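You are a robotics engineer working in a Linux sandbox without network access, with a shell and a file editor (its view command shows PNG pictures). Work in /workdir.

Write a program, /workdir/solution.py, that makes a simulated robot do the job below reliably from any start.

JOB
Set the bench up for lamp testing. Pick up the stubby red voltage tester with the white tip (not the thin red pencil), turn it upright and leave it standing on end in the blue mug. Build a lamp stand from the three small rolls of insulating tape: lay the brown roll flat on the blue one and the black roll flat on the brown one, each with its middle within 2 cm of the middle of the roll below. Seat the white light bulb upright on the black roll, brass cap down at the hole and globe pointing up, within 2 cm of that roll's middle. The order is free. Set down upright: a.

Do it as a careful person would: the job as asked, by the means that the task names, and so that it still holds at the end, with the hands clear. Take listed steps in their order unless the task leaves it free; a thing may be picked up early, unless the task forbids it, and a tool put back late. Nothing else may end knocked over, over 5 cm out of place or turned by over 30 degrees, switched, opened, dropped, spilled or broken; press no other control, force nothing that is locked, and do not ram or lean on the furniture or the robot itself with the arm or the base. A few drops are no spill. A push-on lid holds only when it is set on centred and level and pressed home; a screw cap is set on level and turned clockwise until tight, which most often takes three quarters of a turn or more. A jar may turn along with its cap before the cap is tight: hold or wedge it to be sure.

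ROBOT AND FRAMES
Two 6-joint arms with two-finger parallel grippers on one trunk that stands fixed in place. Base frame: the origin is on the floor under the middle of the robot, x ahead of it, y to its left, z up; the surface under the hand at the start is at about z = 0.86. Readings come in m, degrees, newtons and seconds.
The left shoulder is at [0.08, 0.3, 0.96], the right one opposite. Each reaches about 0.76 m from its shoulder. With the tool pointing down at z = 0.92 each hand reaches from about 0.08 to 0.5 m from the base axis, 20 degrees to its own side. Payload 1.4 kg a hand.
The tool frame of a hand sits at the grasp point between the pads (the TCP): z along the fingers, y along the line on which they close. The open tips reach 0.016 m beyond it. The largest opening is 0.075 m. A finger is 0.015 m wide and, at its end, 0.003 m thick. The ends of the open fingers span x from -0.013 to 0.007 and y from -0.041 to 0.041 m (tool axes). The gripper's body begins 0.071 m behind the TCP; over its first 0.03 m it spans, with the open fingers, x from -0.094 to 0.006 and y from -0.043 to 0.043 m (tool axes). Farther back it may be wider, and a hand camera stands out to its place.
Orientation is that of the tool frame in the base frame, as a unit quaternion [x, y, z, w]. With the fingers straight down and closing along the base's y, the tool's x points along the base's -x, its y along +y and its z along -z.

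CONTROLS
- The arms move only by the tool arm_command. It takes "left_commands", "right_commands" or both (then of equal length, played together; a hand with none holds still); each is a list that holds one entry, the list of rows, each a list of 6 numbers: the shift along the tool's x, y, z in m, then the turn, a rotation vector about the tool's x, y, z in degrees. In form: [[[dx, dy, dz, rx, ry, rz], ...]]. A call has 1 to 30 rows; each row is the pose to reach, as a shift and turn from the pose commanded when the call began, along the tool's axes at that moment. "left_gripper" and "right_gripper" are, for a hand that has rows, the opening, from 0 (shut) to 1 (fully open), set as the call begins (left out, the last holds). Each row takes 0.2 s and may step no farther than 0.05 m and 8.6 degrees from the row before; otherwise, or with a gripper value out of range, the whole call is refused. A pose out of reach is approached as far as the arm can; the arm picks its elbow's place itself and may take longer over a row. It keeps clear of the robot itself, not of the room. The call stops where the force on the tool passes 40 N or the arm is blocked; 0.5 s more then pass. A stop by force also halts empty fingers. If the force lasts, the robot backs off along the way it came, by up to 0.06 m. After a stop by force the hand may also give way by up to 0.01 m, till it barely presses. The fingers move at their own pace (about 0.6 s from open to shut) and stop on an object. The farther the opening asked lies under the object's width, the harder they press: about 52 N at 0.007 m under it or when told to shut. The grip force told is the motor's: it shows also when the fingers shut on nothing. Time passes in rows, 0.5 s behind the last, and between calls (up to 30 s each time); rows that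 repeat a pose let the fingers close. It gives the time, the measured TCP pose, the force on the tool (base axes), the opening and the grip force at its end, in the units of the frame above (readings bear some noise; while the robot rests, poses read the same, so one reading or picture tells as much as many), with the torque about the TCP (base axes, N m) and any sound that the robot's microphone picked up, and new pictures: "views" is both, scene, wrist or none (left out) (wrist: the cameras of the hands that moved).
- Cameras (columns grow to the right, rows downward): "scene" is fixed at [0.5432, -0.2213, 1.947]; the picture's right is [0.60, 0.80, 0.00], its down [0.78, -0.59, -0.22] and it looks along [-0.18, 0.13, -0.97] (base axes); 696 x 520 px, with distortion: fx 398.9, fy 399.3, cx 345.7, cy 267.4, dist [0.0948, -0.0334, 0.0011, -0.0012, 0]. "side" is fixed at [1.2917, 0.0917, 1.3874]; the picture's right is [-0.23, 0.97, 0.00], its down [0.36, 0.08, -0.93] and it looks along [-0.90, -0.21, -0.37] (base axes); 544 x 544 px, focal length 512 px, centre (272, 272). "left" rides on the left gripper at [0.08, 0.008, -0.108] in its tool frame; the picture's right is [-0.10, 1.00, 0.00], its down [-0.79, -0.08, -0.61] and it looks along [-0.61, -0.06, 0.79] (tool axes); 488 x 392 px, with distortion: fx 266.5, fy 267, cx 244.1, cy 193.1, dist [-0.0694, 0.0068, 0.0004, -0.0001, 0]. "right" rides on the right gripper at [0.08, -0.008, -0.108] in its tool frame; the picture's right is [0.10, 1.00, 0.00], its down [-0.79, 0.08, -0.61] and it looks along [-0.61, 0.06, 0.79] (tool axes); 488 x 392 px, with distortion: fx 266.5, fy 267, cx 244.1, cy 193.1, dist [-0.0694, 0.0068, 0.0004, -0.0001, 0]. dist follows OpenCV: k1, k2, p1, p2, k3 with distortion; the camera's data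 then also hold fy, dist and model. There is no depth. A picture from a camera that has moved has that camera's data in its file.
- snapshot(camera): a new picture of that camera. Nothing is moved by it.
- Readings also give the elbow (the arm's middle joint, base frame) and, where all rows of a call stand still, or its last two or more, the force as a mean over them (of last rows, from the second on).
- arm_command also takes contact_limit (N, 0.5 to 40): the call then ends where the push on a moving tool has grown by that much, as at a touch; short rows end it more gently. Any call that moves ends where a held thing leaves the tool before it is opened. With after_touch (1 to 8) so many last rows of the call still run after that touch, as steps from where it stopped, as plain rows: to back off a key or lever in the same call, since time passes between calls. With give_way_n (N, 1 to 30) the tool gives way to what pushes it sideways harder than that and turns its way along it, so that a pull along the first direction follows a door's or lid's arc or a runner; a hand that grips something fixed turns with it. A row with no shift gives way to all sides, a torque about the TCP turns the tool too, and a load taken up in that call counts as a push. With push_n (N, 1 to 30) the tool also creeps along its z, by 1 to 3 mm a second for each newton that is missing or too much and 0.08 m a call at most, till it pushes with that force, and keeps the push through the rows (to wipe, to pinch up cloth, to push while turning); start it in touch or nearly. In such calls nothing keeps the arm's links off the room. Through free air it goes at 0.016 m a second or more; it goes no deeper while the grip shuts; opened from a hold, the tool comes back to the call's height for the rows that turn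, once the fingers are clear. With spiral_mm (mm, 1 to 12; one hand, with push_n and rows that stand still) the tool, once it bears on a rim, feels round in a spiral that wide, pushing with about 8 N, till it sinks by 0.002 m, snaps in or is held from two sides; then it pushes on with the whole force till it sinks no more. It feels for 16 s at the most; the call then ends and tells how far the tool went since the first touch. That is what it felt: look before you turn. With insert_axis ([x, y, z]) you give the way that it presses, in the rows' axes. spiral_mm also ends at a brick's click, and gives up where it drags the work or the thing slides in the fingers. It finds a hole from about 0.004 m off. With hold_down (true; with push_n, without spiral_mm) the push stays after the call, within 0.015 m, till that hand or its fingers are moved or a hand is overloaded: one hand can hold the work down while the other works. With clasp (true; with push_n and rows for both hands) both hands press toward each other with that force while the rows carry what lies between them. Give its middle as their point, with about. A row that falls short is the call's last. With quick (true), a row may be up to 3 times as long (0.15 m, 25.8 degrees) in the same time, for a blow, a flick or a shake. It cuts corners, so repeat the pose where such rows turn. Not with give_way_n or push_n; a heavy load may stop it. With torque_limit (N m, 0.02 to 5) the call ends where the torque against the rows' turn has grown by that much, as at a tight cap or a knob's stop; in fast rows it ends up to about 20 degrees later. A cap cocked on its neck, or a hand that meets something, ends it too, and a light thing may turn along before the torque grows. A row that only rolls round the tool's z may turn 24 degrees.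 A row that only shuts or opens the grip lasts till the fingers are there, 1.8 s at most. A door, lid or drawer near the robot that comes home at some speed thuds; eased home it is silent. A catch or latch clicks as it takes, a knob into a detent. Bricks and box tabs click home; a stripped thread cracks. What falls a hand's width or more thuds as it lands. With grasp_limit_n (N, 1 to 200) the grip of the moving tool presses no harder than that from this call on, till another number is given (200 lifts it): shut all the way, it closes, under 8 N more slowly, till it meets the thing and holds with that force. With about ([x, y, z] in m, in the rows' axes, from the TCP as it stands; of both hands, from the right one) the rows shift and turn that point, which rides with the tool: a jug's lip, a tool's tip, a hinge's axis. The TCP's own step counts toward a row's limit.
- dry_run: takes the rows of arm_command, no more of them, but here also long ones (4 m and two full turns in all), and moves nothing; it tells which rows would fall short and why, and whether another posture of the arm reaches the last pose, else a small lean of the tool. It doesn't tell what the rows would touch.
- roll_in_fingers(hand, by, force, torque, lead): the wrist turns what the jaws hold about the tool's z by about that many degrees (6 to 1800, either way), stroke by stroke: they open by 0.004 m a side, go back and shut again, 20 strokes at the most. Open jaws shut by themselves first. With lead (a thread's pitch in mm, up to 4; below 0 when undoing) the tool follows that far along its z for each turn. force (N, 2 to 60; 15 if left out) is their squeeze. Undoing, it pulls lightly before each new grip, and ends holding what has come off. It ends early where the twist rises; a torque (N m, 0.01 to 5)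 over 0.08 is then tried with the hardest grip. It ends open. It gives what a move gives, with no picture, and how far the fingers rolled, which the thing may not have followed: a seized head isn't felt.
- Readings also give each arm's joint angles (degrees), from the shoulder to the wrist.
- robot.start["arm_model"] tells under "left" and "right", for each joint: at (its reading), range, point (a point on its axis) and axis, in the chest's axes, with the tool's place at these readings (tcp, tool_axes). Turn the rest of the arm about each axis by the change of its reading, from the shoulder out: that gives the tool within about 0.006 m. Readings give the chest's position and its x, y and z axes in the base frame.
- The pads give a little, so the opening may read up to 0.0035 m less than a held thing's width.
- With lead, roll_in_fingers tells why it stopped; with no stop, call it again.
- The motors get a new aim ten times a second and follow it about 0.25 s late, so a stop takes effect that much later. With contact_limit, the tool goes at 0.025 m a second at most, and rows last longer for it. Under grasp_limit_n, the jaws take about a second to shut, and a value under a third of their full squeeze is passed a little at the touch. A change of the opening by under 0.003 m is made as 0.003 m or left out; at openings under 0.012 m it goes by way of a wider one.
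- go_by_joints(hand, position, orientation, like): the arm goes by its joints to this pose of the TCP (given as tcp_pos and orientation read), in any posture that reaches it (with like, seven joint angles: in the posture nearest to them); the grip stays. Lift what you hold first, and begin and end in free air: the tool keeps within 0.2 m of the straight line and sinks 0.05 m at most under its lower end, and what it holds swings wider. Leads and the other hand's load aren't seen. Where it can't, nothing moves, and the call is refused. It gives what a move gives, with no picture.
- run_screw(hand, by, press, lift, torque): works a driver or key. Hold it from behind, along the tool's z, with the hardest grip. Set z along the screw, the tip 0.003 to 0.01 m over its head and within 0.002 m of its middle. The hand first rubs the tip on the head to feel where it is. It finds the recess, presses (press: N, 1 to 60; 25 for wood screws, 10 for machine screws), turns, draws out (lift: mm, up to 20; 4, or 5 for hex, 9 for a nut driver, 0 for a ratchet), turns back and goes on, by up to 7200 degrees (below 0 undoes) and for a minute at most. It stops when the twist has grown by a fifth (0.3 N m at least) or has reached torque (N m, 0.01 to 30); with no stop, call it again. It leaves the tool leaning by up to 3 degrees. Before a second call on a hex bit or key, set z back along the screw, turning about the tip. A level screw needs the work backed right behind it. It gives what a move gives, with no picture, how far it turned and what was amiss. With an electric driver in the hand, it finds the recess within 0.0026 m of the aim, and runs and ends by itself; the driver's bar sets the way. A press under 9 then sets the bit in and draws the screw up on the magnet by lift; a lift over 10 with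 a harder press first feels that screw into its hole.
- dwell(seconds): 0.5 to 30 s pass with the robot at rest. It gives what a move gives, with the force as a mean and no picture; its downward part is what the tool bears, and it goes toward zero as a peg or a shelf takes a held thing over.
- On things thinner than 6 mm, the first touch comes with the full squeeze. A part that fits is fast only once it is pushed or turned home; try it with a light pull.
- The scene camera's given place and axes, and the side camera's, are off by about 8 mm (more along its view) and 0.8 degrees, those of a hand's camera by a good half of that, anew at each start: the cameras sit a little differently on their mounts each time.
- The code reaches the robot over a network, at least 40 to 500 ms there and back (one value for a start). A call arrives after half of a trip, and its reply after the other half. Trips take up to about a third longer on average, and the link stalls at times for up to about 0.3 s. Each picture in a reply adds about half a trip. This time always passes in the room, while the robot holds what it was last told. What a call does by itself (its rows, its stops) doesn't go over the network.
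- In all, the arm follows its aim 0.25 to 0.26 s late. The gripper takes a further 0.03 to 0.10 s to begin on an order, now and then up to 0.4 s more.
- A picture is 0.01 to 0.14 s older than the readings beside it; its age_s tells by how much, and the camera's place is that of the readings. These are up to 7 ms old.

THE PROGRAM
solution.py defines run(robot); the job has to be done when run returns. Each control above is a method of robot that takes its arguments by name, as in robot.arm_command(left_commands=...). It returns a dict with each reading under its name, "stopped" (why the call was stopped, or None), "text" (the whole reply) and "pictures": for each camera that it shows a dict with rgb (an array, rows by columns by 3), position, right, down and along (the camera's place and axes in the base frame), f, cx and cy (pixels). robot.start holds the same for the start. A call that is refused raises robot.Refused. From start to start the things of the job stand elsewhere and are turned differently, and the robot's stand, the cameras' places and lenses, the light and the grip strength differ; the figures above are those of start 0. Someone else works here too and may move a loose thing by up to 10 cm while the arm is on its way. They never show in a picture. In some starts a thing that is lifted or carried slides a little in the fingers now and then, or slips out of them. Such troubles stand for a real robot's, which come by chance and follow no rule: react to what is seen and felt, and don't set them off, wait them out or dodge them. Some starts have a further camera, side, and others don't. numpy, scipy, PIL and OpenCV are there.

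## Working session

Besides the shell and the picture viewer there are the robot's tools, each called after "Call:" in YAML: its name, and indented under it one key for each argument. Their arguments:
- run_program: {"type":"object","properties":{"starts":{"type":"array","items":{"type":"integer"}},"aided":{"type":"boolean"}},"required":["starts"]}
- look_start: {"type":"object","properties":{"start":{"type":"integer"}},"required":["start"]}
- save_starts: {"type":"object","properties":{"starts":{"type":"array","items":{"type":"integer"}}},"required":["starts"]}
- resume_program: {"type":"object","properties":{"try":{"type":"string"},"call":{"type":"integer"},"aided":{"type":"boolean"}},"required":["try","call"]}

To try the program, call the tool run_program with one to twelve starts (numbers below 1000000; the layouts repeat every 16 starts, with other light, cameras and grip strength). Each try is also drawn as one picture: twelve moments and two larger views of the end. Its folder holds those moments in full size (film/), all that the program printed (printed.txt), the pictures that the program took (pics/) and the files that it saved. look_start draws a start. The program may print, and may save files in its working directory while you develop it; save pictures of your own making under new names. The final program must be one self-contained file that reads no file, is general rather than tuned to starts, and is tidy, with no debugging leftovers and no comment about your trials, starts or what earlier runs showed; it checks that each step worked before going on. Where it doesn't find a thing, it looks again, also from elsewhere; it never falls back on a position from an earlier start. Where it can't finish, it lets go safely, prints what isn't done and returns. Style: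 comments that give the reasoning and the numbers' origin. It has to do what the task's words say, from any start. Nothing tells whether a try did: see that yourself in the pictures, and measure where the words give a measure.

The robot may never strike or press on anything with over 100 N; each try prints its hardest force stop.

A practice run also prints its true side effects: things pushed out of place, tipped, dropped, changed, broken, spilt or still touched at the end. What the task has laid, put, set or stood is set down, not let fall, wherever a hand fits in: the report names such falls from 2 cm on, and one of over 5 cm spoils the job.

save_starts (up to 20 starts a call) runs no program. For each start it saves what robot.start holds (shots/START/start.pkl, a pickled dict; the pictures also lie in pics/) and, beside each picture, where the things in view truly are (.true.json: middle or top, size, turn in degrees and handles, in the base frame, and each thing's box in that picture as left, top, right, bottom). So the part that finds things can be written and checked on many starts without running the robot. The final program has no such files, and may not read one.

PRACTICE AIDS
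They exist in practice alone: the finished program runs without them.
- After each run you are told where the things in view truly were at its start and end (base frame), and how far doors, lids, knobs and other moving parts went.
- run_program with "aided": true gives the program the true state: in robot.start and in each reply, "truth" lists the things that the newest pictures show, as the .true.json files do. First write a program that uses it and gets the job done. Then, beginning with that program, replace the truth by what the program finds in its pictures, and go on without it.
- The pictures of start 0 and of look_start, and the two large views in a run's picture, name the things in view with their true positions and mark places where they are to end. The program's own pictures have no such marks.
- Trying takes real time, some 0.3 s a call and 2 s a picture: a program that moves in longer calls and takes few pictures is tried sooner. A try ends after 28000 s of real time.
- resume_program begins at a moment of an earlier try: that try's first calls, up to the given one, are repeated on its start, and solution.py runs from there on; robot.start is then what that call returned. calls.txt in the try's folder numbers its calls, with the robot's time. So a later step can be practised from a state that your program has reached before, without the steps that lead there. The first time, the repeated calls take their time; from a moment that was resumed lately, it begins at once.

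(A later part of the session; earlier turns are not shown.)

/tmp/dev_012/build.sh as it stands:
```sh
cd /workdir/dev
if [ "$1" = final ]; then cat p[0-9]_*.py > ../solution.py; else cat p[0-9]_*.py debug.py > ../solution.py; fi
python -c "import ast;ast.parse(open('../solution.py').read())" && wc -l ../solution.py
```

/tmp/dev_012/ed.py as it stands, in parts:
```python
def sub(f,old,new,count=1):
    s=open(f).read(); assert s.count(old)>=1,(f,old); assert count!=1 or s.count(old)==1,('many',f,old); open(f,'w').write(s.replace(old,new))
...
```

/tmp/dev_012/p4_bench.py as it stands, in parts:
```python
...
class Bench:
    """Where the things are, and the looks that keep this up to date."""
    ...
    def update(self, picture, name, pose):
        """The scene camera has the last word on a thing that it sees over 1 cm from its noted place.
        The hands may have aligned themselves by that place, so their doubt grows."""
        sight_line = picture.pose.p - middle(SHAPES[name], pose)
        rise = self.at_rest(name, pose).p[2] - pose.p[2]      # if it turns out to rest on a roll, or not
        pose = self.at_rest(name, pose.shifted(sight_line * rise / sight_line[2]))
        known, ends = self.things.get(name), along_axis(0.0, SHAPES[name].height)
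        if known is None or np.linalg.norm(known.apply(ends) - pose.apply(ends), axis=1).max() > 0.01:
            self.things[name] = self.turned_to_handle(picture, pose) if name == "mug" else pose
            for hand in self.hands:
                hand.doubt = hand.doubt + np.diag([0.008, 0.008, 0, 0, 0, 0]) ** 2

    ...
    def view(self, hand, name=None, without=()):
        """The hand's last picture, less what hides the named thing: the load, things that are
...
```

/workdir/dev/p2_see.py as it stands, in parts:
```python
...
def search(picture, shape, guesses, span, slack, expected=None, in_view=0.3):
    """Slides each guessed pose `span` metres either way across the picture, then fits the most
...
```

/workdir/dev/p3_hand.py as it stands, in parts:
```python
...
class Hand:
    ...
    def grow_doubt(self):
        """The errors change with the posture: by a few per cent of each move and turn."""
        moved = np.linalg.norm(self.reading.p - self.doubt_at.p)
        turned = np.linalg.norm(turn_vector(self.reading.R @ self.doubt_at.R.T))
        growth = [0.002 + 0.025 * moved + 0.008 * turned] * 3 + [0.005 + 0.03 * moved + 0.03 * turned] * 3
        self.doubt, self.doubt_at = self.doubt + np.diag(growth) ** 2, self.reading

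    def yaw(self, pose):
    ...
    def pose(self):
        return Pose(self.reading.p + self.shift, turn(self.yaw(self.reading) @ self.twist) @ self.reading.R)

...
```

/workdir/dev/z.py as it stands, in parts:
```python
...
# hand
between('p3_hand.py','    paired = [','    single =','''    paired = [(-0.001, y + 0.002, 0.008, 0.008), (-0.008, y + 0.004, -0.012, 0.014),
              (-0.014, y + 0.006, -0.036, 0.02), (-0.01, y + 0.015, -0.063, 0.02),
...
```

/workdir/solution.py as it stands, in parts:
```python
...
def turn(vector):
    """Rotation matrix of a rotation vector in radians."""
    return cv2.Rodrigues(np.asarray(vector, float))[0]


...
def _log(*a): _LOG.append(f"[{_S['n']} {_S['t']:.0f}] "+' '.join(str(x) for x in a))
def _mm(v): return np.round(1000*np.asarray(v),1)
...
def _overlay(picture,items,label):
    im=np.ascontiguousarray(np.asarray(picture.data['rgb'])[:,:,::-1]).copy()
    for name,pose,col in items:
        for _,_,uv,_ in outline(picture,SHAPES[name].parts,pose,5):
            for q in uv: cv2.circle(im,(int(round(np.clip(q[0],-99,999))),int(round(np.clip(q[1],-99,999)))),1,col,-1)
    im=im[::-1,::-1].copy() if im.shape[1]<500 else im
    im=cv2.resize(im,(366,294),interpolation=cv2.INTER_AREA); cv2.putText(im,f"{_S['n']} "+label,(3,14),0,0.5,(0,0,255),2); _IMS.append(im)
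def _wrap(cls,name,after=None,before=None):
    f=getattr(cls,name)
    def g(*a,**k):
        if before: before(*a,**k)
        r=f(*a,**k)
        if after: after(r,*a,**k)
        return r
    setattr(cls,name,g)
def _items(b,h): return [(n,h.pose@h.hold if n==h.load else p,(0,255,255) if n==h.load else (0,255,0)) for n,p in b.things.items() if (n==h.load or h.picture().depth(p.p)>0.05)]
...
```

```bash
cd /workdir; cat dev/p6_job.py dev/debug.py dev/ed.py
```

```text
# ----------------------------------------------------------------------------- the job

STEPS = {"tester": "stand the voltage tester in the mug", "brown roll": "lay the brown roll on the blue one",
         "black roll": "lay the black roll on the brown one", "bulb": "seat the bulb on the black roll"}
CENTRED = 0.012      # the job allows 2 cm; the rest is left for errors of measurement
TRIES = 8            # for each step


class Job:
    def __init__(self, robot):
        self.hands = [Hand(robot, "right"), Hand(robot, "left")]
        self.bench = Bench(robot, self.hands)
        self.planner = Planner(self.bench)
        self.taken = None          # when the load was taken: its pose, the tool's, and the hand's alignment

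    # ------------------------------------------------------------------ getting about

    def travel(self, hand, goal):
        points = self.planner.way(hand, goal)
        if np.linalg.norm(goal.p - hand.pose.p) > 0.1:
            hand.lag = np.zeros(3)
        hand.move(*points, step=0.018 if hand.load else 0.027)

    def park(self, but=None):
        for hand in self.hands:
            if hand is not but and np.linalg.norm(hand.pose.p - hand.parking.p) > 0.05:
                self.travel(hand, hand.parking)

    def overview(self):
        """Parks both arms and finds the things anew; with the hands' cameras, if one is missing."""
        self.park()
        for _ in range(2):
            seen = self.bench.survey()
            missing = [name for name in SHAPES if name not in seen
                       and (name not in self.bench.things or not self.bench.above(name))]
            if not missing:
                return
        for hand, head, (out, tilt) in itertools.product(self.hands, (-25, 0, 25), ((0.38, 10), (0.5, 35))):
            if missing:
                self.park(but=hand)
                self.travel(hand, hand.within_reach(hand.arm.from_polar([head, out, TABLE + 0.23, tilt, 0, 0])))
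                hand.shoot()
                missing = [name for name in missing if not self.bench.scan(hand, name)]
        self.park()
        for name in missing:
            self.bench.things.pop(name, None)

    def begin(self):
        """The hands start low among the things: straight up first, then back and aside."""
        for hand in self.hands:
            lifted = hand.pose.shifted(0.07 * UP)
            drawn_in = hand.arm.from_polar([hand.arm.head_to(lifted.p), *hand.arm.polar(hand.parking)[1:]])
            hand.move(lifted, drawn_in, hand.parking)
            hand.shoot()

    # ------------------------------------------------------------------ taking

    def advance(self, name):
        """Moves the thing toward its goal, or first moves aside what is in the way of that."""
        bench, planner = self.bench, self.planner
        on_top = set(bench.above(name) + bench.above(BASES[name])) - {name}
        plan = None if on_top else planner.plan(name, self.hands)
        if on_top:
            plan = planner.plan(max(on_top, key=lambda other: bench.things[other].p[2]), self.hands, aside=True)
        elif name != "bulb" and "bulb" in bench.things and not self.is_done("bulb") and planner.is_crowded(name, plan):
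            plan = planner.plan("bulb", self.hands, aside=True) or plan
        if plan is None:
            raise Trouble("the arms find no way to do it")
        self.transfer(plan.hand, plan.name, plan.grasp, aside=plan.name != name)

    def transfer(self, hand, name, grasp, aside):
        """Takes the thing and sets it down: at its goal, aside, or where a better grip can be had."""
        self.park(but=hand)
        self.find_with(hand, name, grasp)
        plan = self.planner.plan(name, [hand], aside)
        if plan is None:
            raise Trouble(f"the {name} is out of the {hand.name} hand's reach")
        self.close_in(hand, name, plan.grasp)
        self.take(hand, name)
        if plan.stop is None:
            self.deliver(hand, name)
        else:
            self.lay_down(hand, name, plan.stop)

    def find_with(self, hand, name, grasp):
        """Brings the hand near, still above the mug and the bulb, and looks with both cameras
        whether anything was moved while it was on its way."""
        if hand.width < OPEN - 0.002:
            hand.grip(OPEN)
        entry = entry_pose(name, self.bench.things[name] @ grasp)
        self.travel(hand, self.planner.viewpoint(hand, entry, [name], margin=0.02, floor=SAFE_HEIGHT))
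        self.bench.survey(reach=0.14)
        hand.shoot()
        if self.bench.look_at(hand, name, around=True) is None:
            raise Trouble(f"the {name} is not where it was")

    def close_in(self, hand, name, grasp):
        """Brings the open fingers round the thing, 2 cm at a time and looking after every move:
        so short a push would not knock over anything that has just been put in their way."""
        stages = round(GRIPS[name].entry / 0.02)
        for left in range(stages, -1, -1):
            if not self.step_toward(hand, name, grasp, left / stages):
                self.planner.stalls.append(self.bench.things[name] @ grasp)
                raise Trouble(f"the fingers do not get round the {name}")
            if abs(hand.width - opening_for(name, grasp)) > 0.003:
                hand.grip(opening_for(name, grasp))

    def step_toward(self, hand, name, grasp, share):
        """Moves and looks till the hand is seen to have this share of its entry left."""
        bench = self.bench
        goal = entry_pose(name, bench.things[name] @ grasp, share)
        if share == 1 and np.linalg.norm(goal.p - hand.pose.p) > 0.02:
            self.travel(hand, goal)
        for look in range(5):
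            hand.settle(goal, height=(-0.005, 0.008) if share else (-0.002, 0.002))
            if np.linalg.norm(goal.p - hand.pose.p) > 0.012:
                return False             # something holds the hand back
            hand.shoot()
            moved = bench.look_at(hand, name)
            if moved is None and share < 1 and not bench.is_gone(bench.view(hand, name), name):
                moved = 0.0              # the fingers hide too much of it
            if moved is None or moved > 0.015:
                raise Trouble(f"the {name} has moved")
            goal = entry_pose(name, bench.things[name] @ grasp, share)
            # Along the jaws a roll leaves only 4 mm. Friction may never allow the very spot, so
            # each further look asks for half a millimetre less.
            miss, grace = (hand.pose.inverse() @ goal).p, 0.0005 * look
            if abs(miss[1]) < 0.002 + grace and np.linalg.norm(miss) < (0.012 if share else 0.0035 + grace):
                return True
        return False

    def take(self, hand, name):
        grip, pose = GRIPS[name], self.bench.things[name]
        self.bench.handled.add(name)
        hand.grip(0.0, grasp_limit_n=grip.force)
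        if abs(hand.width - grip.width) > 0.007:
            raise Trouble(f"the fingers shut to {1000 * hand.width:.0f} mm, which is not the {name}")
        hold = hand.pose.inverse() @ pose
        squared = swing_onto(hold.R[:, 2], unit(hold.R[:, 2] * [1, 0, 1]))     # the pads centre and square it
        hold = Pose(squared @ hold.p * [1, 0, 1], squared @ hold.R)
        if name == "tester":
            hold = hold @ Pose(np.zeros(3), about(2, (heading(hold.R[1]) + 45) % 90 - 45))
        hand.load, hand.hold, self.taken = name, hold, (pose, hand.pose, hand.shift, hand.twist)
        hand.move(hand.within_reach(hand.pose.shifted(0.03 * UP)), step=0.01)
        hand.shoot()
        self.bench.check_hold(hand)
        self.bench.survey(reach=0.14)

    # ------------------------------------------------------------------ setting down

    def placing(self, hand, stop=None):
        """The tool's poses for setting the load down, for the last 2 cm above that, and for
        hovering. The tester passes the mug's rim with its switch in the middle of the mouth."""
        tool = self.planner.placing(hand, hand.load, hand.hold, stop, least_slack=2)[1]
        if tool is None:
            raise Trouble(f"the {hand.load} cannot be set down as it is held")
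        over = tool
        if hand.load == "tester" and stop is None:
            over = tool.shifted((self.bench.things["mug"].p - (tool @ hand.hold).apply(TESTER_BULK)) * [1, 1, 0])
        return tool, over.shifted(0.02 * UP), hand.within_reach(over.shifted(hover_height(hand.load, stop)))

    def deliver(self, hand, name):
        """Carries the thing to its goal, sets it down there and checks the result."""
        if not any(self.bring_over(hand, BASES[name]) for _ in range(4)):
            raise Trouble(f"the {BASES[name]} is not found, or keeps moving")
        self.set_down(hand, self.placing(hand)[0], leeway=0.04 if name == "tester" else 0.012)
        if name == "tester":
            self.overview()
        else:
            pile = [name] + self.bench.below(name)
            self.travel(hand, self.planner.viewpoint(hand, hand.pose, pile))
            hand.shoot()
            self.bench.inspect(hand, pile)

    def bring_over(self, hand, base):
        """Brings the load to 2 cm above its goal. False if the goal turns out to be elsewhere."""
        bench = self.bench
        self.travel(hand, self.planner.viewpoint(hand, self.placing(hand)[2], [base], margin=0.005))
        hand.shoot()
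        bench.check_hold(hand)
        if not self.is_in_place(hand, base, around=True):
            return False
        if base in BASES and not self.is_done(base):
            raise Trouble(f"the {base} is off its place")
        place, hover = bench.things[base].p, self.placing(hand)[2]
        self.travel(hand, hover)
        hand.settle(hover, height=(-0.008, 0.008), tries=2)
        hand.shoot()
        bench.check_hold(hand)
        if base == "mug":
            # Over the rim only the scene camera sees the mug; the hand's does so again further down.
            bench.survey(reach=0.14)
            if apart(place, bench.things[base].p) > 0.01:
                return False
            _, inside, hover = self.placing(hand)
            hand.settle(hover, height=(-0.008, 0.008), tries=2)
            hand.settle(inside, height=(-0.008, 0.008), tries=2)
            hand.shoot()
        if self.is_in_place(hand, base):
            return True
        hand.move(hover, step=0.01)
        return False

    def is_in_place(self, hand, name, around=False):
        """Whether a goal is where it was noted. If neither camera sees it, it is taken to be
        hidden by the load only at the last look, and only if no bare wood shows in its stead."""
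        bench, place = self.bench, self.bench.things[name].p
        if bench.look_at(hand, name, around) is None and name not in bench.survey(reach=0.14):
            return not around and not bench.is_gone(bench.view(hand, name), name)
        return apart(place, bench.things[name].p) < 0.015

    def lay_down(self, hand, name, stop):
        self.travel(hand, self.placing(hand, stop)[2])
        hand.shoot()
        self.bench.check_hold(hand)
        self.set_down(hand, self.placing(hand, stop)[0], leeway=0.015)

    def set_down(self, hand, tool, leeway):
        """Lets go only if the load bears within `leeway` of the goal's height: less than any thing
        or rim that it could have landed on would raise it."""
        if self.lower(hand, tool) > leeway:
            raise Trouble(f"something is in the way of the {hand.load}")
        self.release(hand)

    @staticmethod
    def lower(hand, tool):
        """Lowers the load till it bears, and returns how far above the goal that is. The arm is so
        soft (about 0.4 N a millimetre) that aiming 3 to 7 mm too deep presses with 1 to 3 N.
        A load that has drifted on the way down is lifted once more and aimed off by that much."""
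        hand.settle(tool.shifted(0.01 * UP), height=(-0.006, 1.0), tries=2)
        for again in (True, False):
            hand.move(tool.shifted(-0.003 * UP), step=0.004)
            if hand.pose.p[2] > tool.p[2] + 0.001:
                hand.move(tool.shifted(-0.007 * UP), step=0.004)
            drift = hand.pose.p - tool.p
            if not again or math.hypot(*drift[:2]) < 0.005 or drift[2] > 0.008:
                return drift[2]
            hand.move(tool.shifted(0.015 * UP), step=0.004)
            hand.lag = hand.lag - drift * [1, 1, 0]
            hand.move(tool.shifted(0.01 * UP), step=0.004)

    def release(self, hand):
        """Opens the fingers and backs out the way they would come in."""
        name, tool = hand.load, hand.pose
        self.bench.things[name], hand.load = self.bench.at_rest(name, tool @ hand.hold), None
        hand.grip(min(OPEN, hand.width + 0.025))
        hand.move(entry_pose(name, tool).shifted(0.005 * UP), step=0.008)

    # ------------------------------------------------------------------ when something goes wrong

    def put_back(self, hand):
        """Sets the load down where it was taken: as it lay, or else with the tool as it was."""
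        name, (origin, taken_at, *alignment) = hand.load, self.taken
        corners, mug = SHAPES[name].corners(), self.bench.things["mug"]
        bottom = (hand.pose @ hand.hold).apply(corners)[:, 2].min()
        in_mug = apart((hand.pose @ hand.hold).p, mug.p) < MUG_R
        rise = max(0.02, TABLE + MUG_H + 0.03 - bottom if in_mug else 0.0)
        hand.move(hand.within_reach(hand.pose.shifted(rise * UP)), step=0.01)
        hand.shift, hand.twist = alignment
        sunk = origin.apply(corners)[:, 2].min() - (taken_at @ hand.hold).apply(corners)[:, 2].min()
        tool = self.planner.placing(hand, name, hand.hold, origin, least_slack=2)[1] or taken_at.shifted(sunk * UP)
        self.travel(hand, hand.within_reach(tool.shifted(0.02 * UP)))
        self.lower(hand, tool)
        self.release(hand)

    def clear_up(self):
        """Empties the hands, draws their fingers clear and looks at the whole bench again."""
        for _ in range(4):
            try:
                for hand in self.hands:
                    if hand.load:
                        self.put_back(hand)
                    elif hand.width < OPEN - 0.002 or self.planner.room(hand, hand.pose, self.bench.balls()) < 0.01:
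                        hand.grip(OPEN)
                        hand.move(hand.within_reach(hand.pose.shifted(0.025 * UP - 0.04 * hand.pose.R[:, 2])), step=0.01)
                return self.overview()
            except Trouble as trouble:
                print(f"While clearing up: {trouble}.")
        raise Trouble("the hands cannot be brought clear")

    def let_go(self):
        """The last resort: what is still held is lowered till it bears, and let go."""
        for hand in self.hands:
            if hand.load:
                hand.load = None
                with contextlib.suppress(Trouble):
                    hand.command([hand.aim.shifted(-0.01 * row * UP) for row in range(1, 26)], contact_limit=8)
                with contextlib.suppress(Trouble):
                    hand.grip(OPEN)
                    hand.move(hand.within_reach(hand.pose.shifted(0.04 * UP - 0.06 * hand.pose.R[:, 2])), step=0.01)

    # ------------------------------------------------------------------ the whole

    def is_done(self, name):
        things = self.bench.things
        if name not in things or BASES[name] not in things:
            return False
        pose, base = things[name], things[BASES[name]]
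        if name == "tester":
            return is_upright(pose) and apart(pose.p, base.p) < MUG_R
        return (apart(pose.p, base.p) < CENTRED and abs(pose.p[2] - base.p[2] - ROLL_H) < 0.006
                and angle_between(pose.R[:, 2], UP) < 6)

    def next_step(self, tries):
        """The tester comes first, so that no hand works beside the finished lamp stand."""
        for name, base in BASES.items():
            ready = name in self.bench.things and base in self.bench.things and (base not in BASES or self.is_done(base))
            if ready and not self.is_done(name) and tries[name] < TRIES:
                return name
        return None

    def work(self):
        """Does one step after the other, till a look at the whole bench shows none left."""
        tries = dict.fromkeys(STEPS, 0)
        with contextlib.suppress(Trouble):
            self.begin()
        while True:
            self.clear_up()
            if self.next_step(tries) is None:
                return
            try:
                while name := self.next_step(tries):
                    tries[name] += 1
                    self.advance(name)
            except Trouble as trouble:
                print(f"While trying to {STEPS[name]}: {trouble}.")


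def run(robot):
    job = Job(robot)
    try:
        job.work()
    except Exception as error:         # whatever it was, nothing may be left hanging in the fingers
        print(f"Giving up: {error}.")
        job.let_go()
    undone = [text for name, text in STEPS.items() if not job.is_done(name)]
    print("Not done: " + "; ".join(undone) + "." if undone else "The bench is set up for lamp testing.")


# ---- development only
import time as _t, pickle as _pk, traceback as _tb
np.set_printoptions(precision=1, suppress=True, linewidth=200)
_LOG=[]; _IMS=[]; _S={'n':0,'t':0,'truth':{}}; _SHOTS=[]
def _log(*a): _LOG.append(f"[{_S['n']} {_S['t']:.0f}] "+' '.join(str(x) for x in a))
def _mm(v): return np.round(1000*np.asarray(v),1)
class _Proxy:
    def __init__(s,r): s._r=r; s.start=r.start; s.Refused=r.Refused; s._truth(r.start)
    def _truth(s,rep):
        for t in rep.get('truth') or []:
            n=t['name']
            if n.startswith(('roll of ins','lamp')) or n in('mug','voltage pen'):
                k=(n,tuple(np.round(np.array(t['centre'])/0.004)))
                if k not in _S['truth']: _S['truth'][k]=1; _log('      TRUTH',n[:7],t['centre'],'yaw',t.get('yaw'),'tilt',t.get('tilt'),t.get('foot_top_z'))
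    def __getattr__(s,n):
        f=getattr(s._r,n)
        def g(**k):
            rep=f(**k); _S['n']+=1; _S['t']=rep.get('time',_S['t']); s._truth(rep)
            if rep.get('stopped'): _log('STOPPED',rep['stopped'],'|','')
            for line in rep.get('text','').split('\n'):
                if 'sound' in line.lower() or 'heard' in line.lower(): _log('SOUND',line[:200])
            _S['rep']=rep
            return rep
        return g
def _overlay(picture,items,label):
    im=np.ascontiguousarray(np.asarray(picture.data['rgb'])[:,:,::-1]).copy()
    for name,pose,col in items:
        for _,_,uv,_ in outline(picture,SHAPES[name].parts,pose,5):
            for q in uv: cv2.circle(im,(int(round(np.clip(q[0],-99,999))),int(round(np.clip(q[1],-99,999)))),1,col,-1)
    im=im[::-1,::-1].copy() if im.shape[1]<500 else im
    im=cv2.resize(im,(366,294),interpolation=cv2.INTER_AREA); cv2.putText(im,f"{_S['n']} "+label,(3,14),0,0.5,(0,0,255),2); _IMS.append(im)
def _wrap(cls,name,after=None,before=None):
    f=getattr(cls,name)
    def g(*a,**k):
        if before: before(*a,**k)
        r=f(*a,**k)
        if after: after(r,*a,**k)
        return r
    setattr(cls,name,g)
def _items(b,h): return [(n,h.pose@h.hold if n==h.load else p,(0,255,255) if n==h.load else (0,255,0)) for n,p in b.things.items() if (n==h.load or h.picture().depth(p.p)>0.05)]
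def _keep(b,h,tag,name):
    _SHOTS.append(dict(n=_S['n'],tag=tag,name=name,hand=h.name,shot={**h.shot,'rgb':cv2.imencode('.png',np.asarray(h.shot['rgb']))[1]},pose=(h.pose.p,h.pose.R),mount=(h.mount.p,h.mount.R),width=h.width,load=h.load,hold=(h.hold.p,h.hold.R) if h.hold else None,things={n:(p.p,p.R) for n,p in b.things.items()}))
def _look(r,b,h,name,*a,**k):
    _log('look',name,'moved',None if r is None else round(1000*r,1),'at',_mm(b.things[name].p),'rel',_mm((h.pose.inverse()@b.things[name]).p),'shift',_mm(h.shift),'twist',np.degrees(h.twist),'scores',_S.pop('sc',''))
    _overlay(b.view(h),_items(b,h),name); _keep(b,h,'look',name)
_wrap(Bench,'look_at',_look,lambda *a,**k:_S.pop('sc',''))
_wrap(Bench,'sight',lambda r,b,h,p,n,**k:_S.__setitem__('sc',_S.get('sc','')+f' {n[:3]}:{r[1]:.2f}'))
_wrap(Bench,'find',lambda r,b,p,n,*a:_S.__setitem__('sc',_S.get('sc','')+f' WIDE-{n[:3]}:{r[1]:.2f}'))
def _insp(r,b,h,pile):
    name=pile[0]; _log('inspect',name,'off',*[_mm(b.things[a].p-b.things[c].p) for a,c in zip(pile,pile[1:])],'tilt %.1f'%angle_between(b.things[name].R[:,2],UP),'scores',_S.pop('sc','')); _overlay(b.view(h),_items(b,h),'inspect'); _keep(b,h,'inspect',name)
_wrap(Bench,'inspect',_insp,lambda *a:_S.pop('sc',''))
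def _hold(r,b,h):
    g=h.hold.inverse(); _log('hold',h.load,r,'pad in thing',_mm(g.apply(PAD)),'lean %.1f'%angle_between(g.R[:,2],-UP),'side %.1f'%math.degrees(math.asin(h.hold.R[1,2])),'w %.1f'%(1000*h.width)); _keep(b,h,'hold',h.load)
    if not r or _S.get('held')!=h.load: _overlay(b.view(h),_items(b,h),'hold '+str(r))
    _S['held']=h.load
_wrap(Bench,'check_hold',_hold)
def _near(r,pic,shape,guesses,span,*a):
    if span==0.01 and len(guesses)==1: _S['sc']=_S.get('sc','')+f' {shape.colour[:3]}:{r[1]:.2f}'
_search=search
def search(*a,**k):
    r=_search(*a,**k); _near(r,*a); return r
def _surv(r,b,reach=None):
    _log('survey',reach,[n[:3] for n in r],_S.pop('sc',''),*([] if reach else [f'{n[:3]}{_mm(p.p)}' for n,p in b.things.items()]))
    if reach is None: _overlay(b.scene,[(n,p,(0,255,0)) for n,p in b.things.items()],'survey')
_wrap(Bench,'survey',_surv,lambda *a,**k:_S.pop('sc',''))
def _force(h): return _S['rep'].get(h.name+'_wrist_force')
_wrap(Hand,'settle',lambda r,h,g,**k:_log('  settle calls',_S['n']-_S['n0'],'miss',_mm(g.p-h.pose.p),'rot',np.degrees(turn_vector(g.R@h.pose.R.T)),'lag',_mm(h.lag),'F',_force(h)),lambda *a,**k:_S.__setitem__('n0',_S['n']))
_wrap(Hand,'grip',lambda r,h,w,**k:_log('  grip',w,'->',round(1000*h.width,1),'N',_S['rep'].get(h.name+'_gripper_force'),'F',_force(h)))
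_wrap(Job,'travel',lambda r,j,h,g:_log('  travel',h.name,_mm(g.p),h.arm.polar(g)[3:],'spare',round(1000*h.spare_reach(g)),'miss',_mm(g.p-h.pose.p)))
_wrap(Job,'release',None,lambda j,h:_log('  release',h.load,'foot',_mm((h.pose@h.hold).p),'F',_force(h)))
_wrap(Job,'transfer',None,lambda j,h,n,g,aside:_log('=====',n,'aside' if aside else ''))
_wrap(Job,'begin',lambda r,j:_log('mounts',*[(_mm(h.mount.p-nominal_mount(h.name).p),round(float(h.mount_score),2)) for h in j.hands]))
_wrap(Job,'let_go',None,lambda j:(_log(_tb.format_exc()),print(_tb.format_exc()[-900:])))
_wrap(Trouble,'__init__',None,lambda t,m:_log('TROUBLE',m))
_wrap(Planner,'plan',lambda p,pl,n,*a,**k:_log('plan',n,p and (p.hand.name,'cost %.1f'%p.cost,p.hand.arm.polar(pl.bench.things[n]@p.grasp)[3:],'stop',p.stop and (_mm(middle(SHAPES[n],p.stop)),round(heading(p.stop.R[:,2]))))))
_wrap(Bench,'update',None,lambda b,pic,n,p:n in b.things and apart(b.things[n].p,p.p)>0.008 and _log('update',n,_mm(p.p-b.things[n].p)))
_run=run
def run(robot):
    t=_t.time()
    try: _run(_Proxy(robot))
    except Exception: _log(_tb.format_exc()); print(_tb.format_exc()[-600:])
    finally:
        _log('real %.0f s cpu %.0f s'%(_t.time()-t,_t.process_time())); open('log.txt','w').write('\n'.join(_LOG)+'\n'); _pk.dump(_SHOTS,open('shots.pkl','wb'))
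        for k in range(0,len(_IMS),20):
            ims=_IMS[k:k+20]; ims+=[np.zeros_like(ims[0])]*(-len(ims)%4)
            cv2.imwrite(f'dbg{k//20}.jpg',np.vstack([np.hstack(ims[i:i+4]) for i in range(0,len(ims),4)]))
def sub(f,old,new,count=1):
    s=open(f).read(); assert s.count(old)>=1,(f,old); assert count!=1 or s.count(old)==1,('many',f,old); open(f,'w').write(s.replace(old,new))
def between(f,a,b,new):
    s=open(f).read(); i=s.index(a); j=s.index(b,i) if b else len(s); open(f,'w').write(s[:i]+new+s[j:])
```

```bash
cd /workdir; head -70 runs/014_start18/log.txt | cut -c1-230
```

```text
[0 0]       TRUTH voltage [0.654, 0.32, 0.87] yaw 105.0 tilt 0 [0.86, 0.88]
[0 0]       TRUTH mug [0.566, 0.107, 0.907] yaw 153.0 tilt 0 [0.86, 0.955]
[0 0]       TRUTH roll of [0.594, -0.223, 0.869] yaw -50.0 tilt 0 [0.86, 0.879]
[0 0]       TRUTH roll of [0.62, -0.027, 0.869] yaw -26.0 tilt 0 [0.86, 0.879]
[0 0]       TRUTH roll of [0.481, -0.144, 0.869] yaw -8.0 tilt 0 [0.86, 0.879]
[0 0]       TRUTH lamp ma [0.772, -0.28, 0.906] yaw -3.0 tilt 0 [0.86, 0.953]
[4 12] mounts (array([-7.2,  2.5,  3.5]), 0.76) (array([ 0.5, -0.2,  2.9]), 0.7)
[5 12] survey None ['blu', 'bro', 'bla', 'mug', 'bul', 'tes']  WIDE-blu:0.97 WIDE-bro:0.93 WIDE-bla:0.89 WIDE-mug:0.86 WIDE-bul:0.84 WIDE-tes:0.80 blu[609.4 -21.5 860. ] bro[ 586.8 -216.5  860. ] bla[ 473.3 -139.6  860. ] mug[569.
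[5 12] plan tester ('left', 'cost 7.0', array([  19.8,  -18.5, -115.9]), 'stop', None)
[5 12] ===== tester 
[7 34]   travel left [ 562.6  346.7 1015. ] [  19.8  -18.5 -116. ] spare 35 miss [ 1.2  0.5 -1. ]
[8 34] survey 0.14 ['blu', 'bro', 'bla', 'mug', 'bul', 'tes']  blu:0.96 bro:0.93 bla:0.89 gla:0.84 whi:0.83 red:0.80
[9 35] look tester moved 0.4 at [654.7 251.8 870. ] rel [ 67.1  -9.9 202.5] shift [-17.2   6.9   6.3] twist [ 2.2 -2.5  0. ] scores  tes:0.73 mug:0.00
[9 35] plan tester ('left', 'cost 10.7', array([ 35.2, -38.2,  41.2]), 'stop', None)
[10 49]       TRUTH voltage [0.633, 0.391, 0.87] yaw 104.0 tilt 0 [0.86, 0.88]
[10 49]   travel left [608.5 380.7 902.4] [ 33.5 -39.6  44. ] spare 19 miss [ 1.8  0.6 -1.6]
[11 50]   settle calls 1 miss [ 0.8 -0.  -4. ] rot [-0.   0.6  0.1] lag [0. 0. 0.] F [-5.2, -2.3, -0.9]
[12 51] look tester moved 0.5 at [652.7 251.9 870. ] rel [-26.6 -22.2  99.7] shift [-19.  -36.9  11.4] twist [ 1.  -2.1  0.3] scores  tes:0.46 mug:0.52
[17 59]   settle calls 5 miss [12.9  0.8  5.1] rot [-0.3 -0.4 -0.2] lag [18.  12.6  5. ] F [-0.1, 0.2, -1.1]
[17 59] TROUBLE the fingers do not get round the tester
[18 60]   grip 0.075 -> 75.0 N 0.1 F [0.6, -0.3, -1.4]
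[20 68]   travel left [ 186.9  571.9 1020. ] [15.  0. -0.] spare 89 miss [-0.6 -1.3  0.1]
[21 68] update tester [-17.4  69.8   4.6]
[21 68] survey None ['blu', 'bro', 'bla', 'mug', 'bul', 'tes']  blu:0.96 bro:0.92 bla:0.89 gla:0.84 whi:0.83 red:0.00 WIDE-tes:0.80 blu[609.4 -21.5 860. ] bro[ 586.8 -216.5  860. ] bla[ 473.3 -139.6  860. ] mug[569.  101.5 860. ] 
[21 68] plan tester ('left', 'cost 12.0', array([ 36.1, -29. ,  33.7]), 'stop', None)
[21 68] ===== tester 
[22 86]   travel left [538.1 471.  994.3] [ 35.1 -30.3  35.7] spare 17 miss [-0.1  2.2 -0.5]
[23 86] survey 0.14 ['blu', 'bro', 'bla', 'mug', 'bul', 'tes']  blu:0.96 bro:0.94 bla:0.89 gla:0.84 whi:0.84 red:0.80
[24 87] look tester moved 52.8 at [635.9 271.1 870. ] rel [ -36.4 -136.1  209.8] shift [-19.1 -36.8   9.4] twist [ 0.8 -2.3  0.3] scores  tes:0.85
[24 87] plan tester ('left', 'cost 12.0', array([ 32.3, -25. ,  33.7]), 'stop', None)
[25 95]   travel left [585.2 392.1 904.9] [ 31.5 -26.1  35.7] spare 22 miss [-0.2  3.3 -1.4]
[28 98]   settle calls 3 miss [-2.1  0.4 -2.9] rot [-0.3  0.2  0.2] lag [0.6 0.9 0. ] F [3.3, 1.1, 0.1]
[29 99] look tester moved 0.2 at [635.8 271.3 870. ] rel [-58.3 -70.6  93.1] shift [-18.8 -40.7   5.6] twist [ 0.5 -1.9  0.3] scores  tes:0.67 mug:0.70
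[30 100]   settle calls 1 miss [-0.3 -0.2  1.6] rot [-0.3 -0.3  0.1] lag [0.6 0.9 0. ] F [-5.0, -2.6, -2.5]
[31 101] look tester moved 0.4 at [636.4 271.8 870. ] rel [-62.3 -72.6  95. ] shift [-18.8 -41.2   5.2] twist [ 0.4 -1.9  0.3] scores  tes:0.67 mug:0.69
[32 102]   settle calls 1 miss [-1.2 -0.2 -5.3] rot [-0.3  0.5  0.3] lag [0.6 0.9 0. ] F [-4.7, -2.1, 0.1]
[33 103] look tester moved 0.9 at [634.7 270.6 870. ] rel [-54.8 -76.1  81.5] shift [-18.6 -39.5   5.8] twist [ 0.4 -1.7 -0.5] scores  tes:0.62 mug:0.52
[37 109]   settle calls 4 miss [-2.3  0.5  0.7] rot [-0.5  0.9  0. ] lag [ -0.9  -1.2 -11.2] F [5.1, 3.3, 2.9]
[38 110] look tester moved None at [634.7 270.6 870. ] rel [-54.4 -74.4  54.7] shift [-18.6 -39.5   5.8] twist [ 0.4 -1.7 -0.5] scores  tes:0.27
[39 112]       TRUTH voltage [0.668, 0.393, 0.87] yaw 150.0 tilt 0 [0.86, 0.88]
[39 112]   grip 0.0 -> 23.5 N 50.4 F [-5.5, -1.8, 0.2]
[40 113]       TRUTH voltage [0.665, 0.392, 0.883] yaw 150.0 tilt 2 [0.871, 0.895]
[41 114] hold tester False pad in thing [  3.8   0.  100.1] lean 49.8 side -0.0 w 23.5
[42 114] survey 0.14 ['blu', 'bro', 'bla', 'mug', 'bul']  blu:0.96 bro:0.92 bla:0.89 gla:0.84 whi:0.84
[43 121]       TRUTH voltage [0.607, 0.276, 1.0] yaw 155.0 tilt 100 [0.923, 1.076]
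[44 122]       TRUTH voltage [0.602, 0.269, 1.003] yaw 136.0 tilt 102 [0.926, 1.079]
[44 122]   travel left [ 579.1  237.2 1058.6] [  46.4  -46.4 -136.6] spare 34 miss [0.4 0.3 7.3]
[45 123] hold tester False pad in thing [  3.8   0.  100.1] lean 49.8 side -0.0 w 23.5
[45 123] look mug moved 2.2 at [568.7  99.3 860. ] rel [-74.9 107.1 232.6] shift [-12.5   5.2   8.5] twist [ 0.9 -1.  -1.2] scores  mug:0.74
[46 130]       TRUTH voltage [0.619, 0.146, 1.068] yaw 158.0 tilt 20 [1.054, 1.082]
[47 135]       TRUTH voltage [0.565, 0.091, 1.036] yaw 172.0 tilt 101 [0.96, 1.112]
[47 135]   travel left [ 543.1   96.7 1088.6] [ 43.9  48.1 133.2] spare 22 miss [0.2 1.  2.8]
[48 136]   settle calls 1 miss [0.4 1.2 2.6] rot [ 0.3 -0.7  0.2] lag [0. 0. 0.] F [-3.6, 5.1, -2.1]
[49 137] hold tester False pad in thing [  3.8   0.  100.1] lean 49.8 side -0.0 w 23.5
[50 137] survey 0.14 ['blu', 'bro', 'bla', 'mug', 'bul']  blu:0.95 bro:0.95 bla:0.88 gla:0.68 whi:0.84
[51 138]   settle calls 1 miss [0.4 1.3 2.6] rot [ 0.3 -0.6  0.3] lag [0. 0. 0.] F [-3.9, 5.9, -2.5]
[52 142]       TRUTH voltage [0.573, 0.087, 0.943] yaw -172.0 tilt 98 [0.867, 1.02]
[52 142]   settle calls 1 miss [ 1.2  0.5 -2.7] rot [-0.1  0.2  0.2] lag [0. 0. 0.] F [-4.5, 4.4, -0.7]
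[53 143] look mug moved 0.7 at [569.   99.9 860. ] rel [-95.5  -3.6  94.7] shift [-20.5  -1.1   4.9] twist [-0.7 -2.7  1.7] scores  mug:0.74 blu:0.84 bro:0.00 bla:0.00
[54 144]       TRUTH voltage [0.577, 0.087, 0.943] yaw -165.0 tilt 100 [0.867, 1.02]
[56 146]   settle calls 3 miss [ 0.5  1.1 -7.7] rot [0.5 1.8 0.2] lag [-2.1  2.5  0. ] F [0.4, -1.7, -0.1]
[58 149]       TRUTH voltage [0.579, 0.091, 0.943] yaw -165.0 tilt 102 [0.867, 1.02]
[58 149]   release tester foot [574.2  99.6 886.9] F [0.3, -1.3, 4.0]
[59 151]       TRUTH voltage [0.578, 0.082, 0.942] yaw -142.0 tilt 106 [0.867, 1.017]
[59 151]   grip 0.0485 -> 48.4 N 0.1 F [-2.2, 0.9, 2.7]
[62 164]   travel left [ 186.9  571.9 1020. ] [15.  0. -0.] spare 105 miss [-0.3  1.5 -0.7]
[63 164] survey None ['blu', 'bro', 'bla', 'mug', 'bul', 'tes']  blu:0.96 bro:0.93 bla:0.88 gla:0.85 whi:0.84 blu[609.4 -21.5 860. ] bro[ 586.8 -216.5  860. ] bla[ 473.3 -139.6  860. ] mug[569.   99.9 860. ] bul[ 763.7 -270.8  860
[63 164] plan brown roll ('right', 'cost 1.9', array([45. ,  0.7, -0.7]), 'stop', None)
[63 164] ===== brown roll 
[64 170]   travel right [ 492.7 -232.   994.8] [45.   0.8 -0.8] spare 151 miss [-0.  -1.7 -1.5]
```

View /workdir/runs/014_start18/dbg0.jpg

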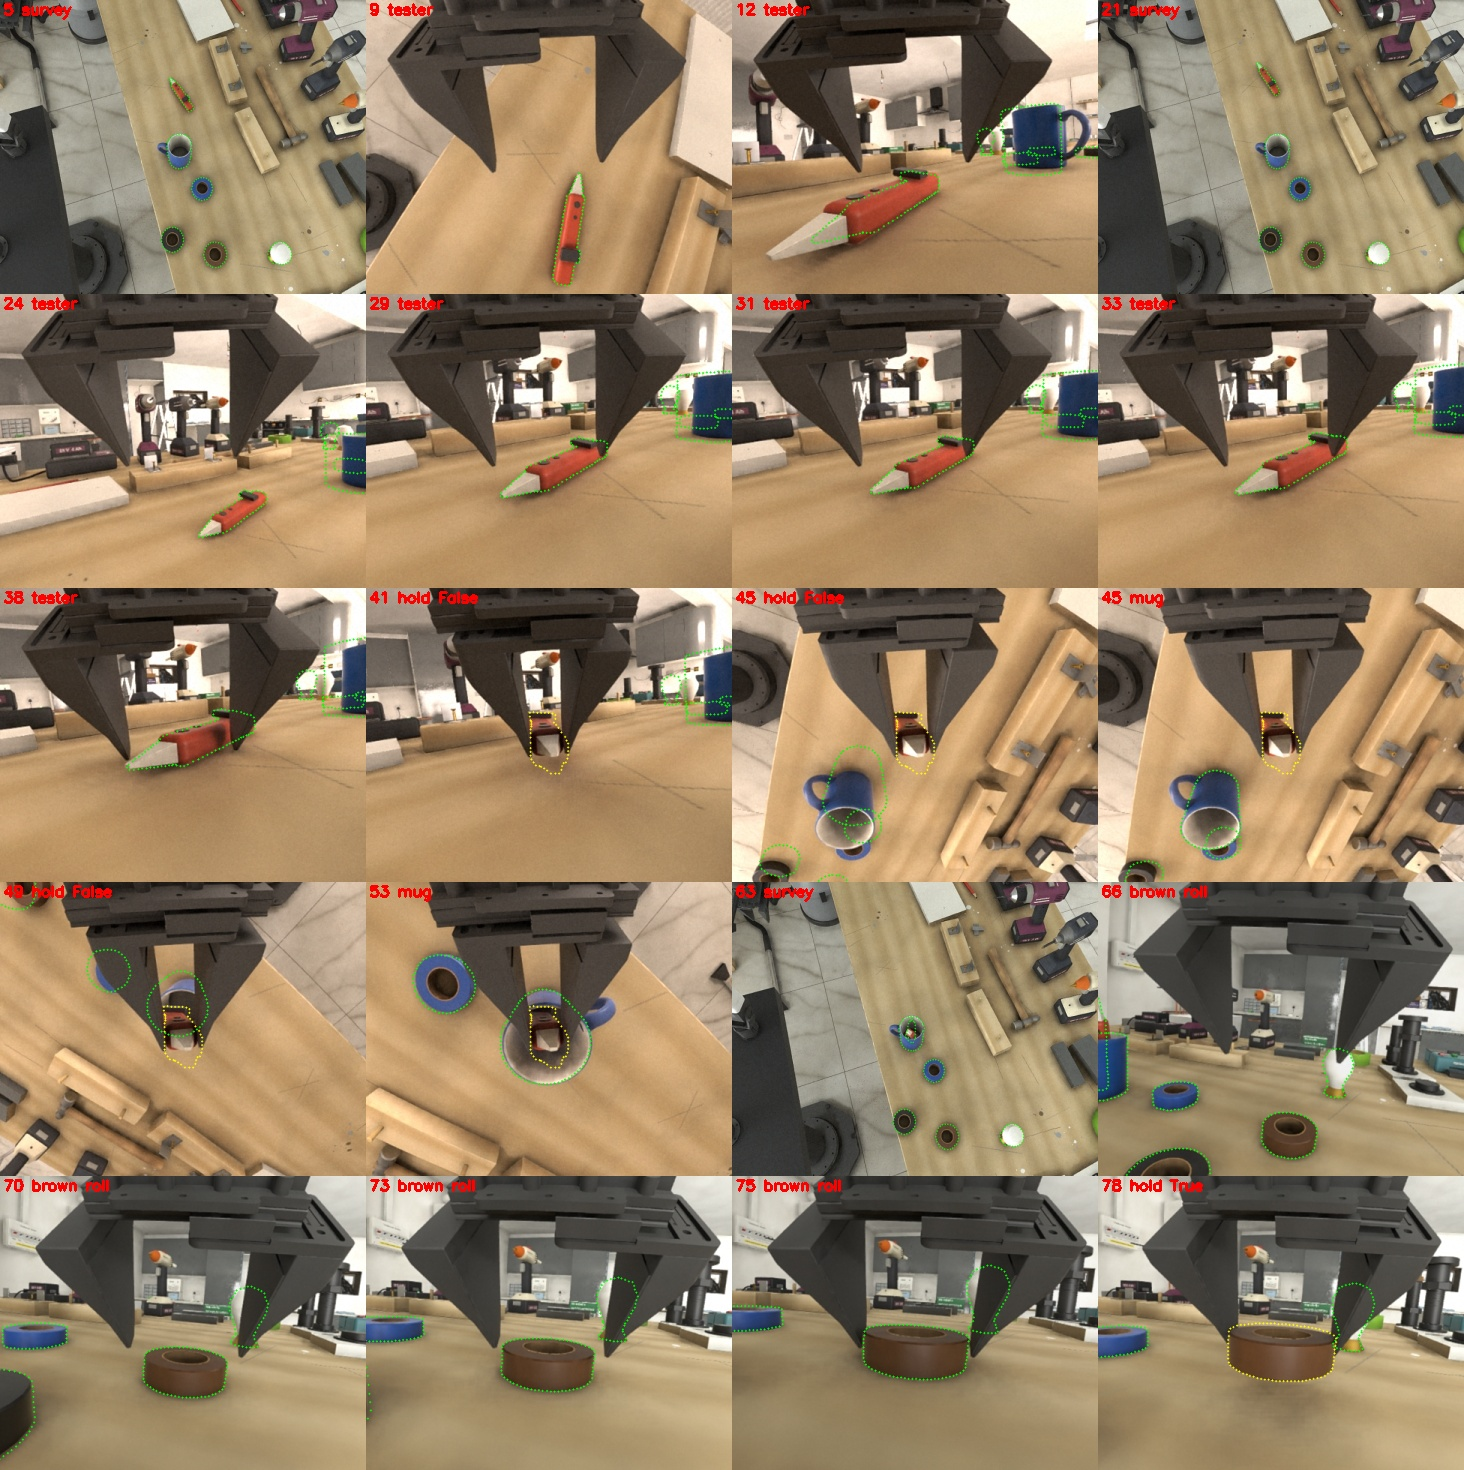

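```bash
cd /workdir; cat > /tmp/st.py <<'E'
import re,glob,numpy as np
J=[];A=[]
for f in sorted(glob.glob('runs/01[124]_*/log.txt')):
    hand=None; last={}
    for l in open(f):
        m=re.search(r'travel (left|right)',l)
        if m and 'spare' in l and not re.search(r'\[ ?186',l): hand=m.group(1)
        m=re.search(r"plan .*\('(left|right)'",l)
        if m: hand=m.group(1)
        m=re.search(r'look (.*?) moved (\S+).*shift \[(.*?)\] twist \[(.*?)\] scores (.*)',l)
        if m and m.group(2)!='None':
            s=np.array(m.group(3).split(),float); t=np.array(m.group(4).split(),float)
            if hand in last: J.append((np.linalg.norm(s-last[hand][0]),np.linalg.norm(t-last[hand][1]),f[5:16],l[:9],m.group(1),s-last[hand][0],m.group(5)))
            else: A.append((np.linalg.norm(s),f[5:16],s,t))
            last[hand]=(s,t)
J.sort(key=lambda j:-j[0])
for j in J[:22]: print('%.1f %.1f'%j[:2],*j[2:])
print(len(J),np.percentile([j[0] for j in J],[50,90,99]))
for a in sorted(A,key=lambda a:-a[0])[:8]: print(a)
E
python /tmp/st.py
```

```text
45.2 1.1 014_start18 [45 123]  mug [ 6.1 44.7  2.7]  mug:0.74
44.1 1.3 014_start18 [12 51] l tester [ -1.8 -43.8   5.1]  tes:0.46 mug:0.52
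18.9 0.9 011_start9/ [56 125]  mug [  4.2  12.5 -13.6]  mug:0.77 blu:0.95 bla:0.00
14.0 1.0 014_start59 [48 121]  mug [ -7.1   6.5 -10.2]  mug:0.86 bla:0.00
14.0 2.5 012_start26 [24 50] l mug [-1.7  3.3 13.5]  mug:0.67 blu:0.00 bla:0.00
12.9 1.5 012_start24 [35 65] l mug [  4.6  -0.9 -12. ]  mug:0.49 blu:0.00 bro:0.00 bla:0.00 bul:0.00
12.5 1.9 011_start11 [27 60] l mug [ 6.3  2.7 10.5]  mug:0.80
12.5 1.1 011_start3/ [82 182]  mug [  1.4  -1.8 -12.3]  mug:0.54 blu:0.00 bla:0.00
12.0 3.1 014_start26 [32 62] l mug [-10.9  -4.7  -1.4]  mug:0.51 blu:0.00 bro:0.00 bla:0.00 bul:0.16
11.2 1.5 011_start3/ [74 169]  mug [ -0.6   1.6 -11.1]  mug:0.78 bla:0.00
10.9 3.0 014_start26 [24 50] l mug [-5.4  6.1  7.3]  mug:0.71 blu:0.00 bla:0.00
10.8 0.9 012_start18 [191 413] mug [ 5.  -7.9  5.5]  mug:0.85
10.8 3.7 014_start18 [53 143]  mug [-8.  -6.3 -3.6]  mug:0.74 blu:0.84 bro:0.00 bla:0.00
10.3 0.4 012_start23 [100 182] bulb [-0.7  9.6 -3.7]  bul:0.94 bla:0.52 mug:0.00
9.9 2.1 014_start82 [12 50] l tester [-2.7  8.6 -4. ]  tes:0.62 mug:0.67
9.6 0.6 012_start23 [57 117]  blue roll [ 0.4 -9.5 -1.2]  blu:0.95 bla:0.00 mug:0.81 bul:0.73
9.1 1.9 012_start31 [79 165]  tester [ 4.7  3.4 -7. ]  tes:0.87 bla:0.00 mug:0.35
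9.0 1.4 011_start9/ [36 93] l tester [ 3.5 -3.3 -7.6]  tes:0.83 bla:0.00 mug:0.00
8.9 1.9 011_start15 [58 128]  mug [-3.4 -1.4 -8.1]  mug:0.50 blu:0.51 bro:0.00 bla:0.00 bul:0.28
8.6 1.9 014_start29 [36 93] l mug [-2.6 -5.5 -6.1]  mug:0.95 bla:0.00
8.6 0.5 014_start59 [34 94] l tester [ 6.9 -4.5 -2.5]  tes:0.81 mug:0.00
8.3 1.4 012_start31 [100 195] mug [-0.3 -4.9  6.7]  mug:0.80 bla:0.00
721 [ 1.26885775  5.44242593 12.39815818]
(np.float64(28.149245105330976), '014_start29', array([15.1, 23.4, -4.1]), array([-0.9,  1.3,  1. ]))
(np.float64(23.41815535006974), '012_start29', array([ 9.6, 20.5, -6. ]), array([ 0.3, -0.1,  0.3]))
(np.float64(22.09298531208492), '014_start59', array([17.5, 12.4,  5.3]), array([-0.7, -2.1,  0.2]))
(np.float64(21.44527920079382), '011_start14', array([20.2,  3.1, -6.5]), array([2.5, 2. , 0.3]))
(np.float64(20.466069480972646), '012_start18', array([-17.1,   8.1,   7.8]), array([ 2.1, -1.2, -0.1]))
(np.float64(19.57396229688818), '014_start18', array([-17.2,   6.9,   6.3]), array([ 2.2, -2.5,  0. ]))
(np.float64(19.37085439519899), '011_start3/', array([-0.5, 17.3, -8.7]), array([0.1, 1.4, 0.4]))
(np.float64(18.306829326784033), '011_start15', array([ 14. , -11.7,  -1.5]), array([ 1.3, -0.4, -1.4]))
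```

```bash
cd /workdir/dev; cp -r /workdir/dev /tmp/dev_014; python - <<'E'
from ed import sub
sub('p3_hand.py','''        """The errors change with the posture: by a few per cent of each move and turn."""
''','''        """The errors change with the posture: by a few per cent of each move and turn. Being a few
        millimetres and degrees in any posture, they cannot change by much more than that."""
''')
sub('p3_hand.py','''        growth = [0.002 + 0.025 * moved + 0.008 * turned] * 3 + [0.005 + 0.03 * moved + 0.03 * turned] * 3
        self.doubt, self.doubt_at = self.doubt + np.diag(growth) ** 2, self.reading
''','''        metres = min(0.002 + 0.025 * moved + 0.008 * turned, 0.008)
        radians = min(0.005 + 0.03 * moved + 0.03 * turned, 0.04)
        self.doubt, self.doubt_at = self.doubt + np.diag([metres] * 3 + [radians] * 3) ** 2, self.reading
''')
sub('p4_bench.py','''        The hands may have aligned themselves by that place, so their doubt grows."""''','''        The hands may have aligned themselves by that place, so their doubt grows, most along the miss."""''')
sub('p4_bench.py','''            for hand in self.hands:
                hand.doubt = hand.doubt + np.diag([0.008, 0.008, 0, 0, 0, 0]) ** 2
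''','''            miss = np.r_[(pose.p - (known or pose).p)[:2], np.zeros(4)]
            for hand in self.hands:
                hand.doubt = hand.doubt + np.diag([0.008, 0.008, 0, 0, 0, 0]) ** 2 + np.outer(miss, miss) / 9
''')
E
cat > /workdir/dev/hack_scan.py <<'E'


# ---- test: the scene camera is blind to the brown roll till a hand has found it; later an error is raised with the bulb in hand
_loc=Bench.locate
def _blind(b,pic,name,reach):
    if name=='brown roll' and not _S.get('scanned'): return None
    return _loc(b,pic,name,reach)
Bench.locate=_blind
_wrap(Bench,'scan',lambda r,b,h,n:(_log('SCAN',h.name,n,r,_S.pop('sc',''),r and _mm(b.things[n].p)),r and _S.__setitem__('scanned',1),_overlay(b.view(h),_items(b,h),'scan')))
def _boom(j,h,name):
    if name=='black roll': raise ValueError('test')
_wrap(Job,'deliver',None,_boom)
E
sh build.sh; cat hack_scan.py >> ../solution.py; python -c "import ast;ast.parse(open('../solution.py').read())"
```

```text
1772 ../solution.py
```

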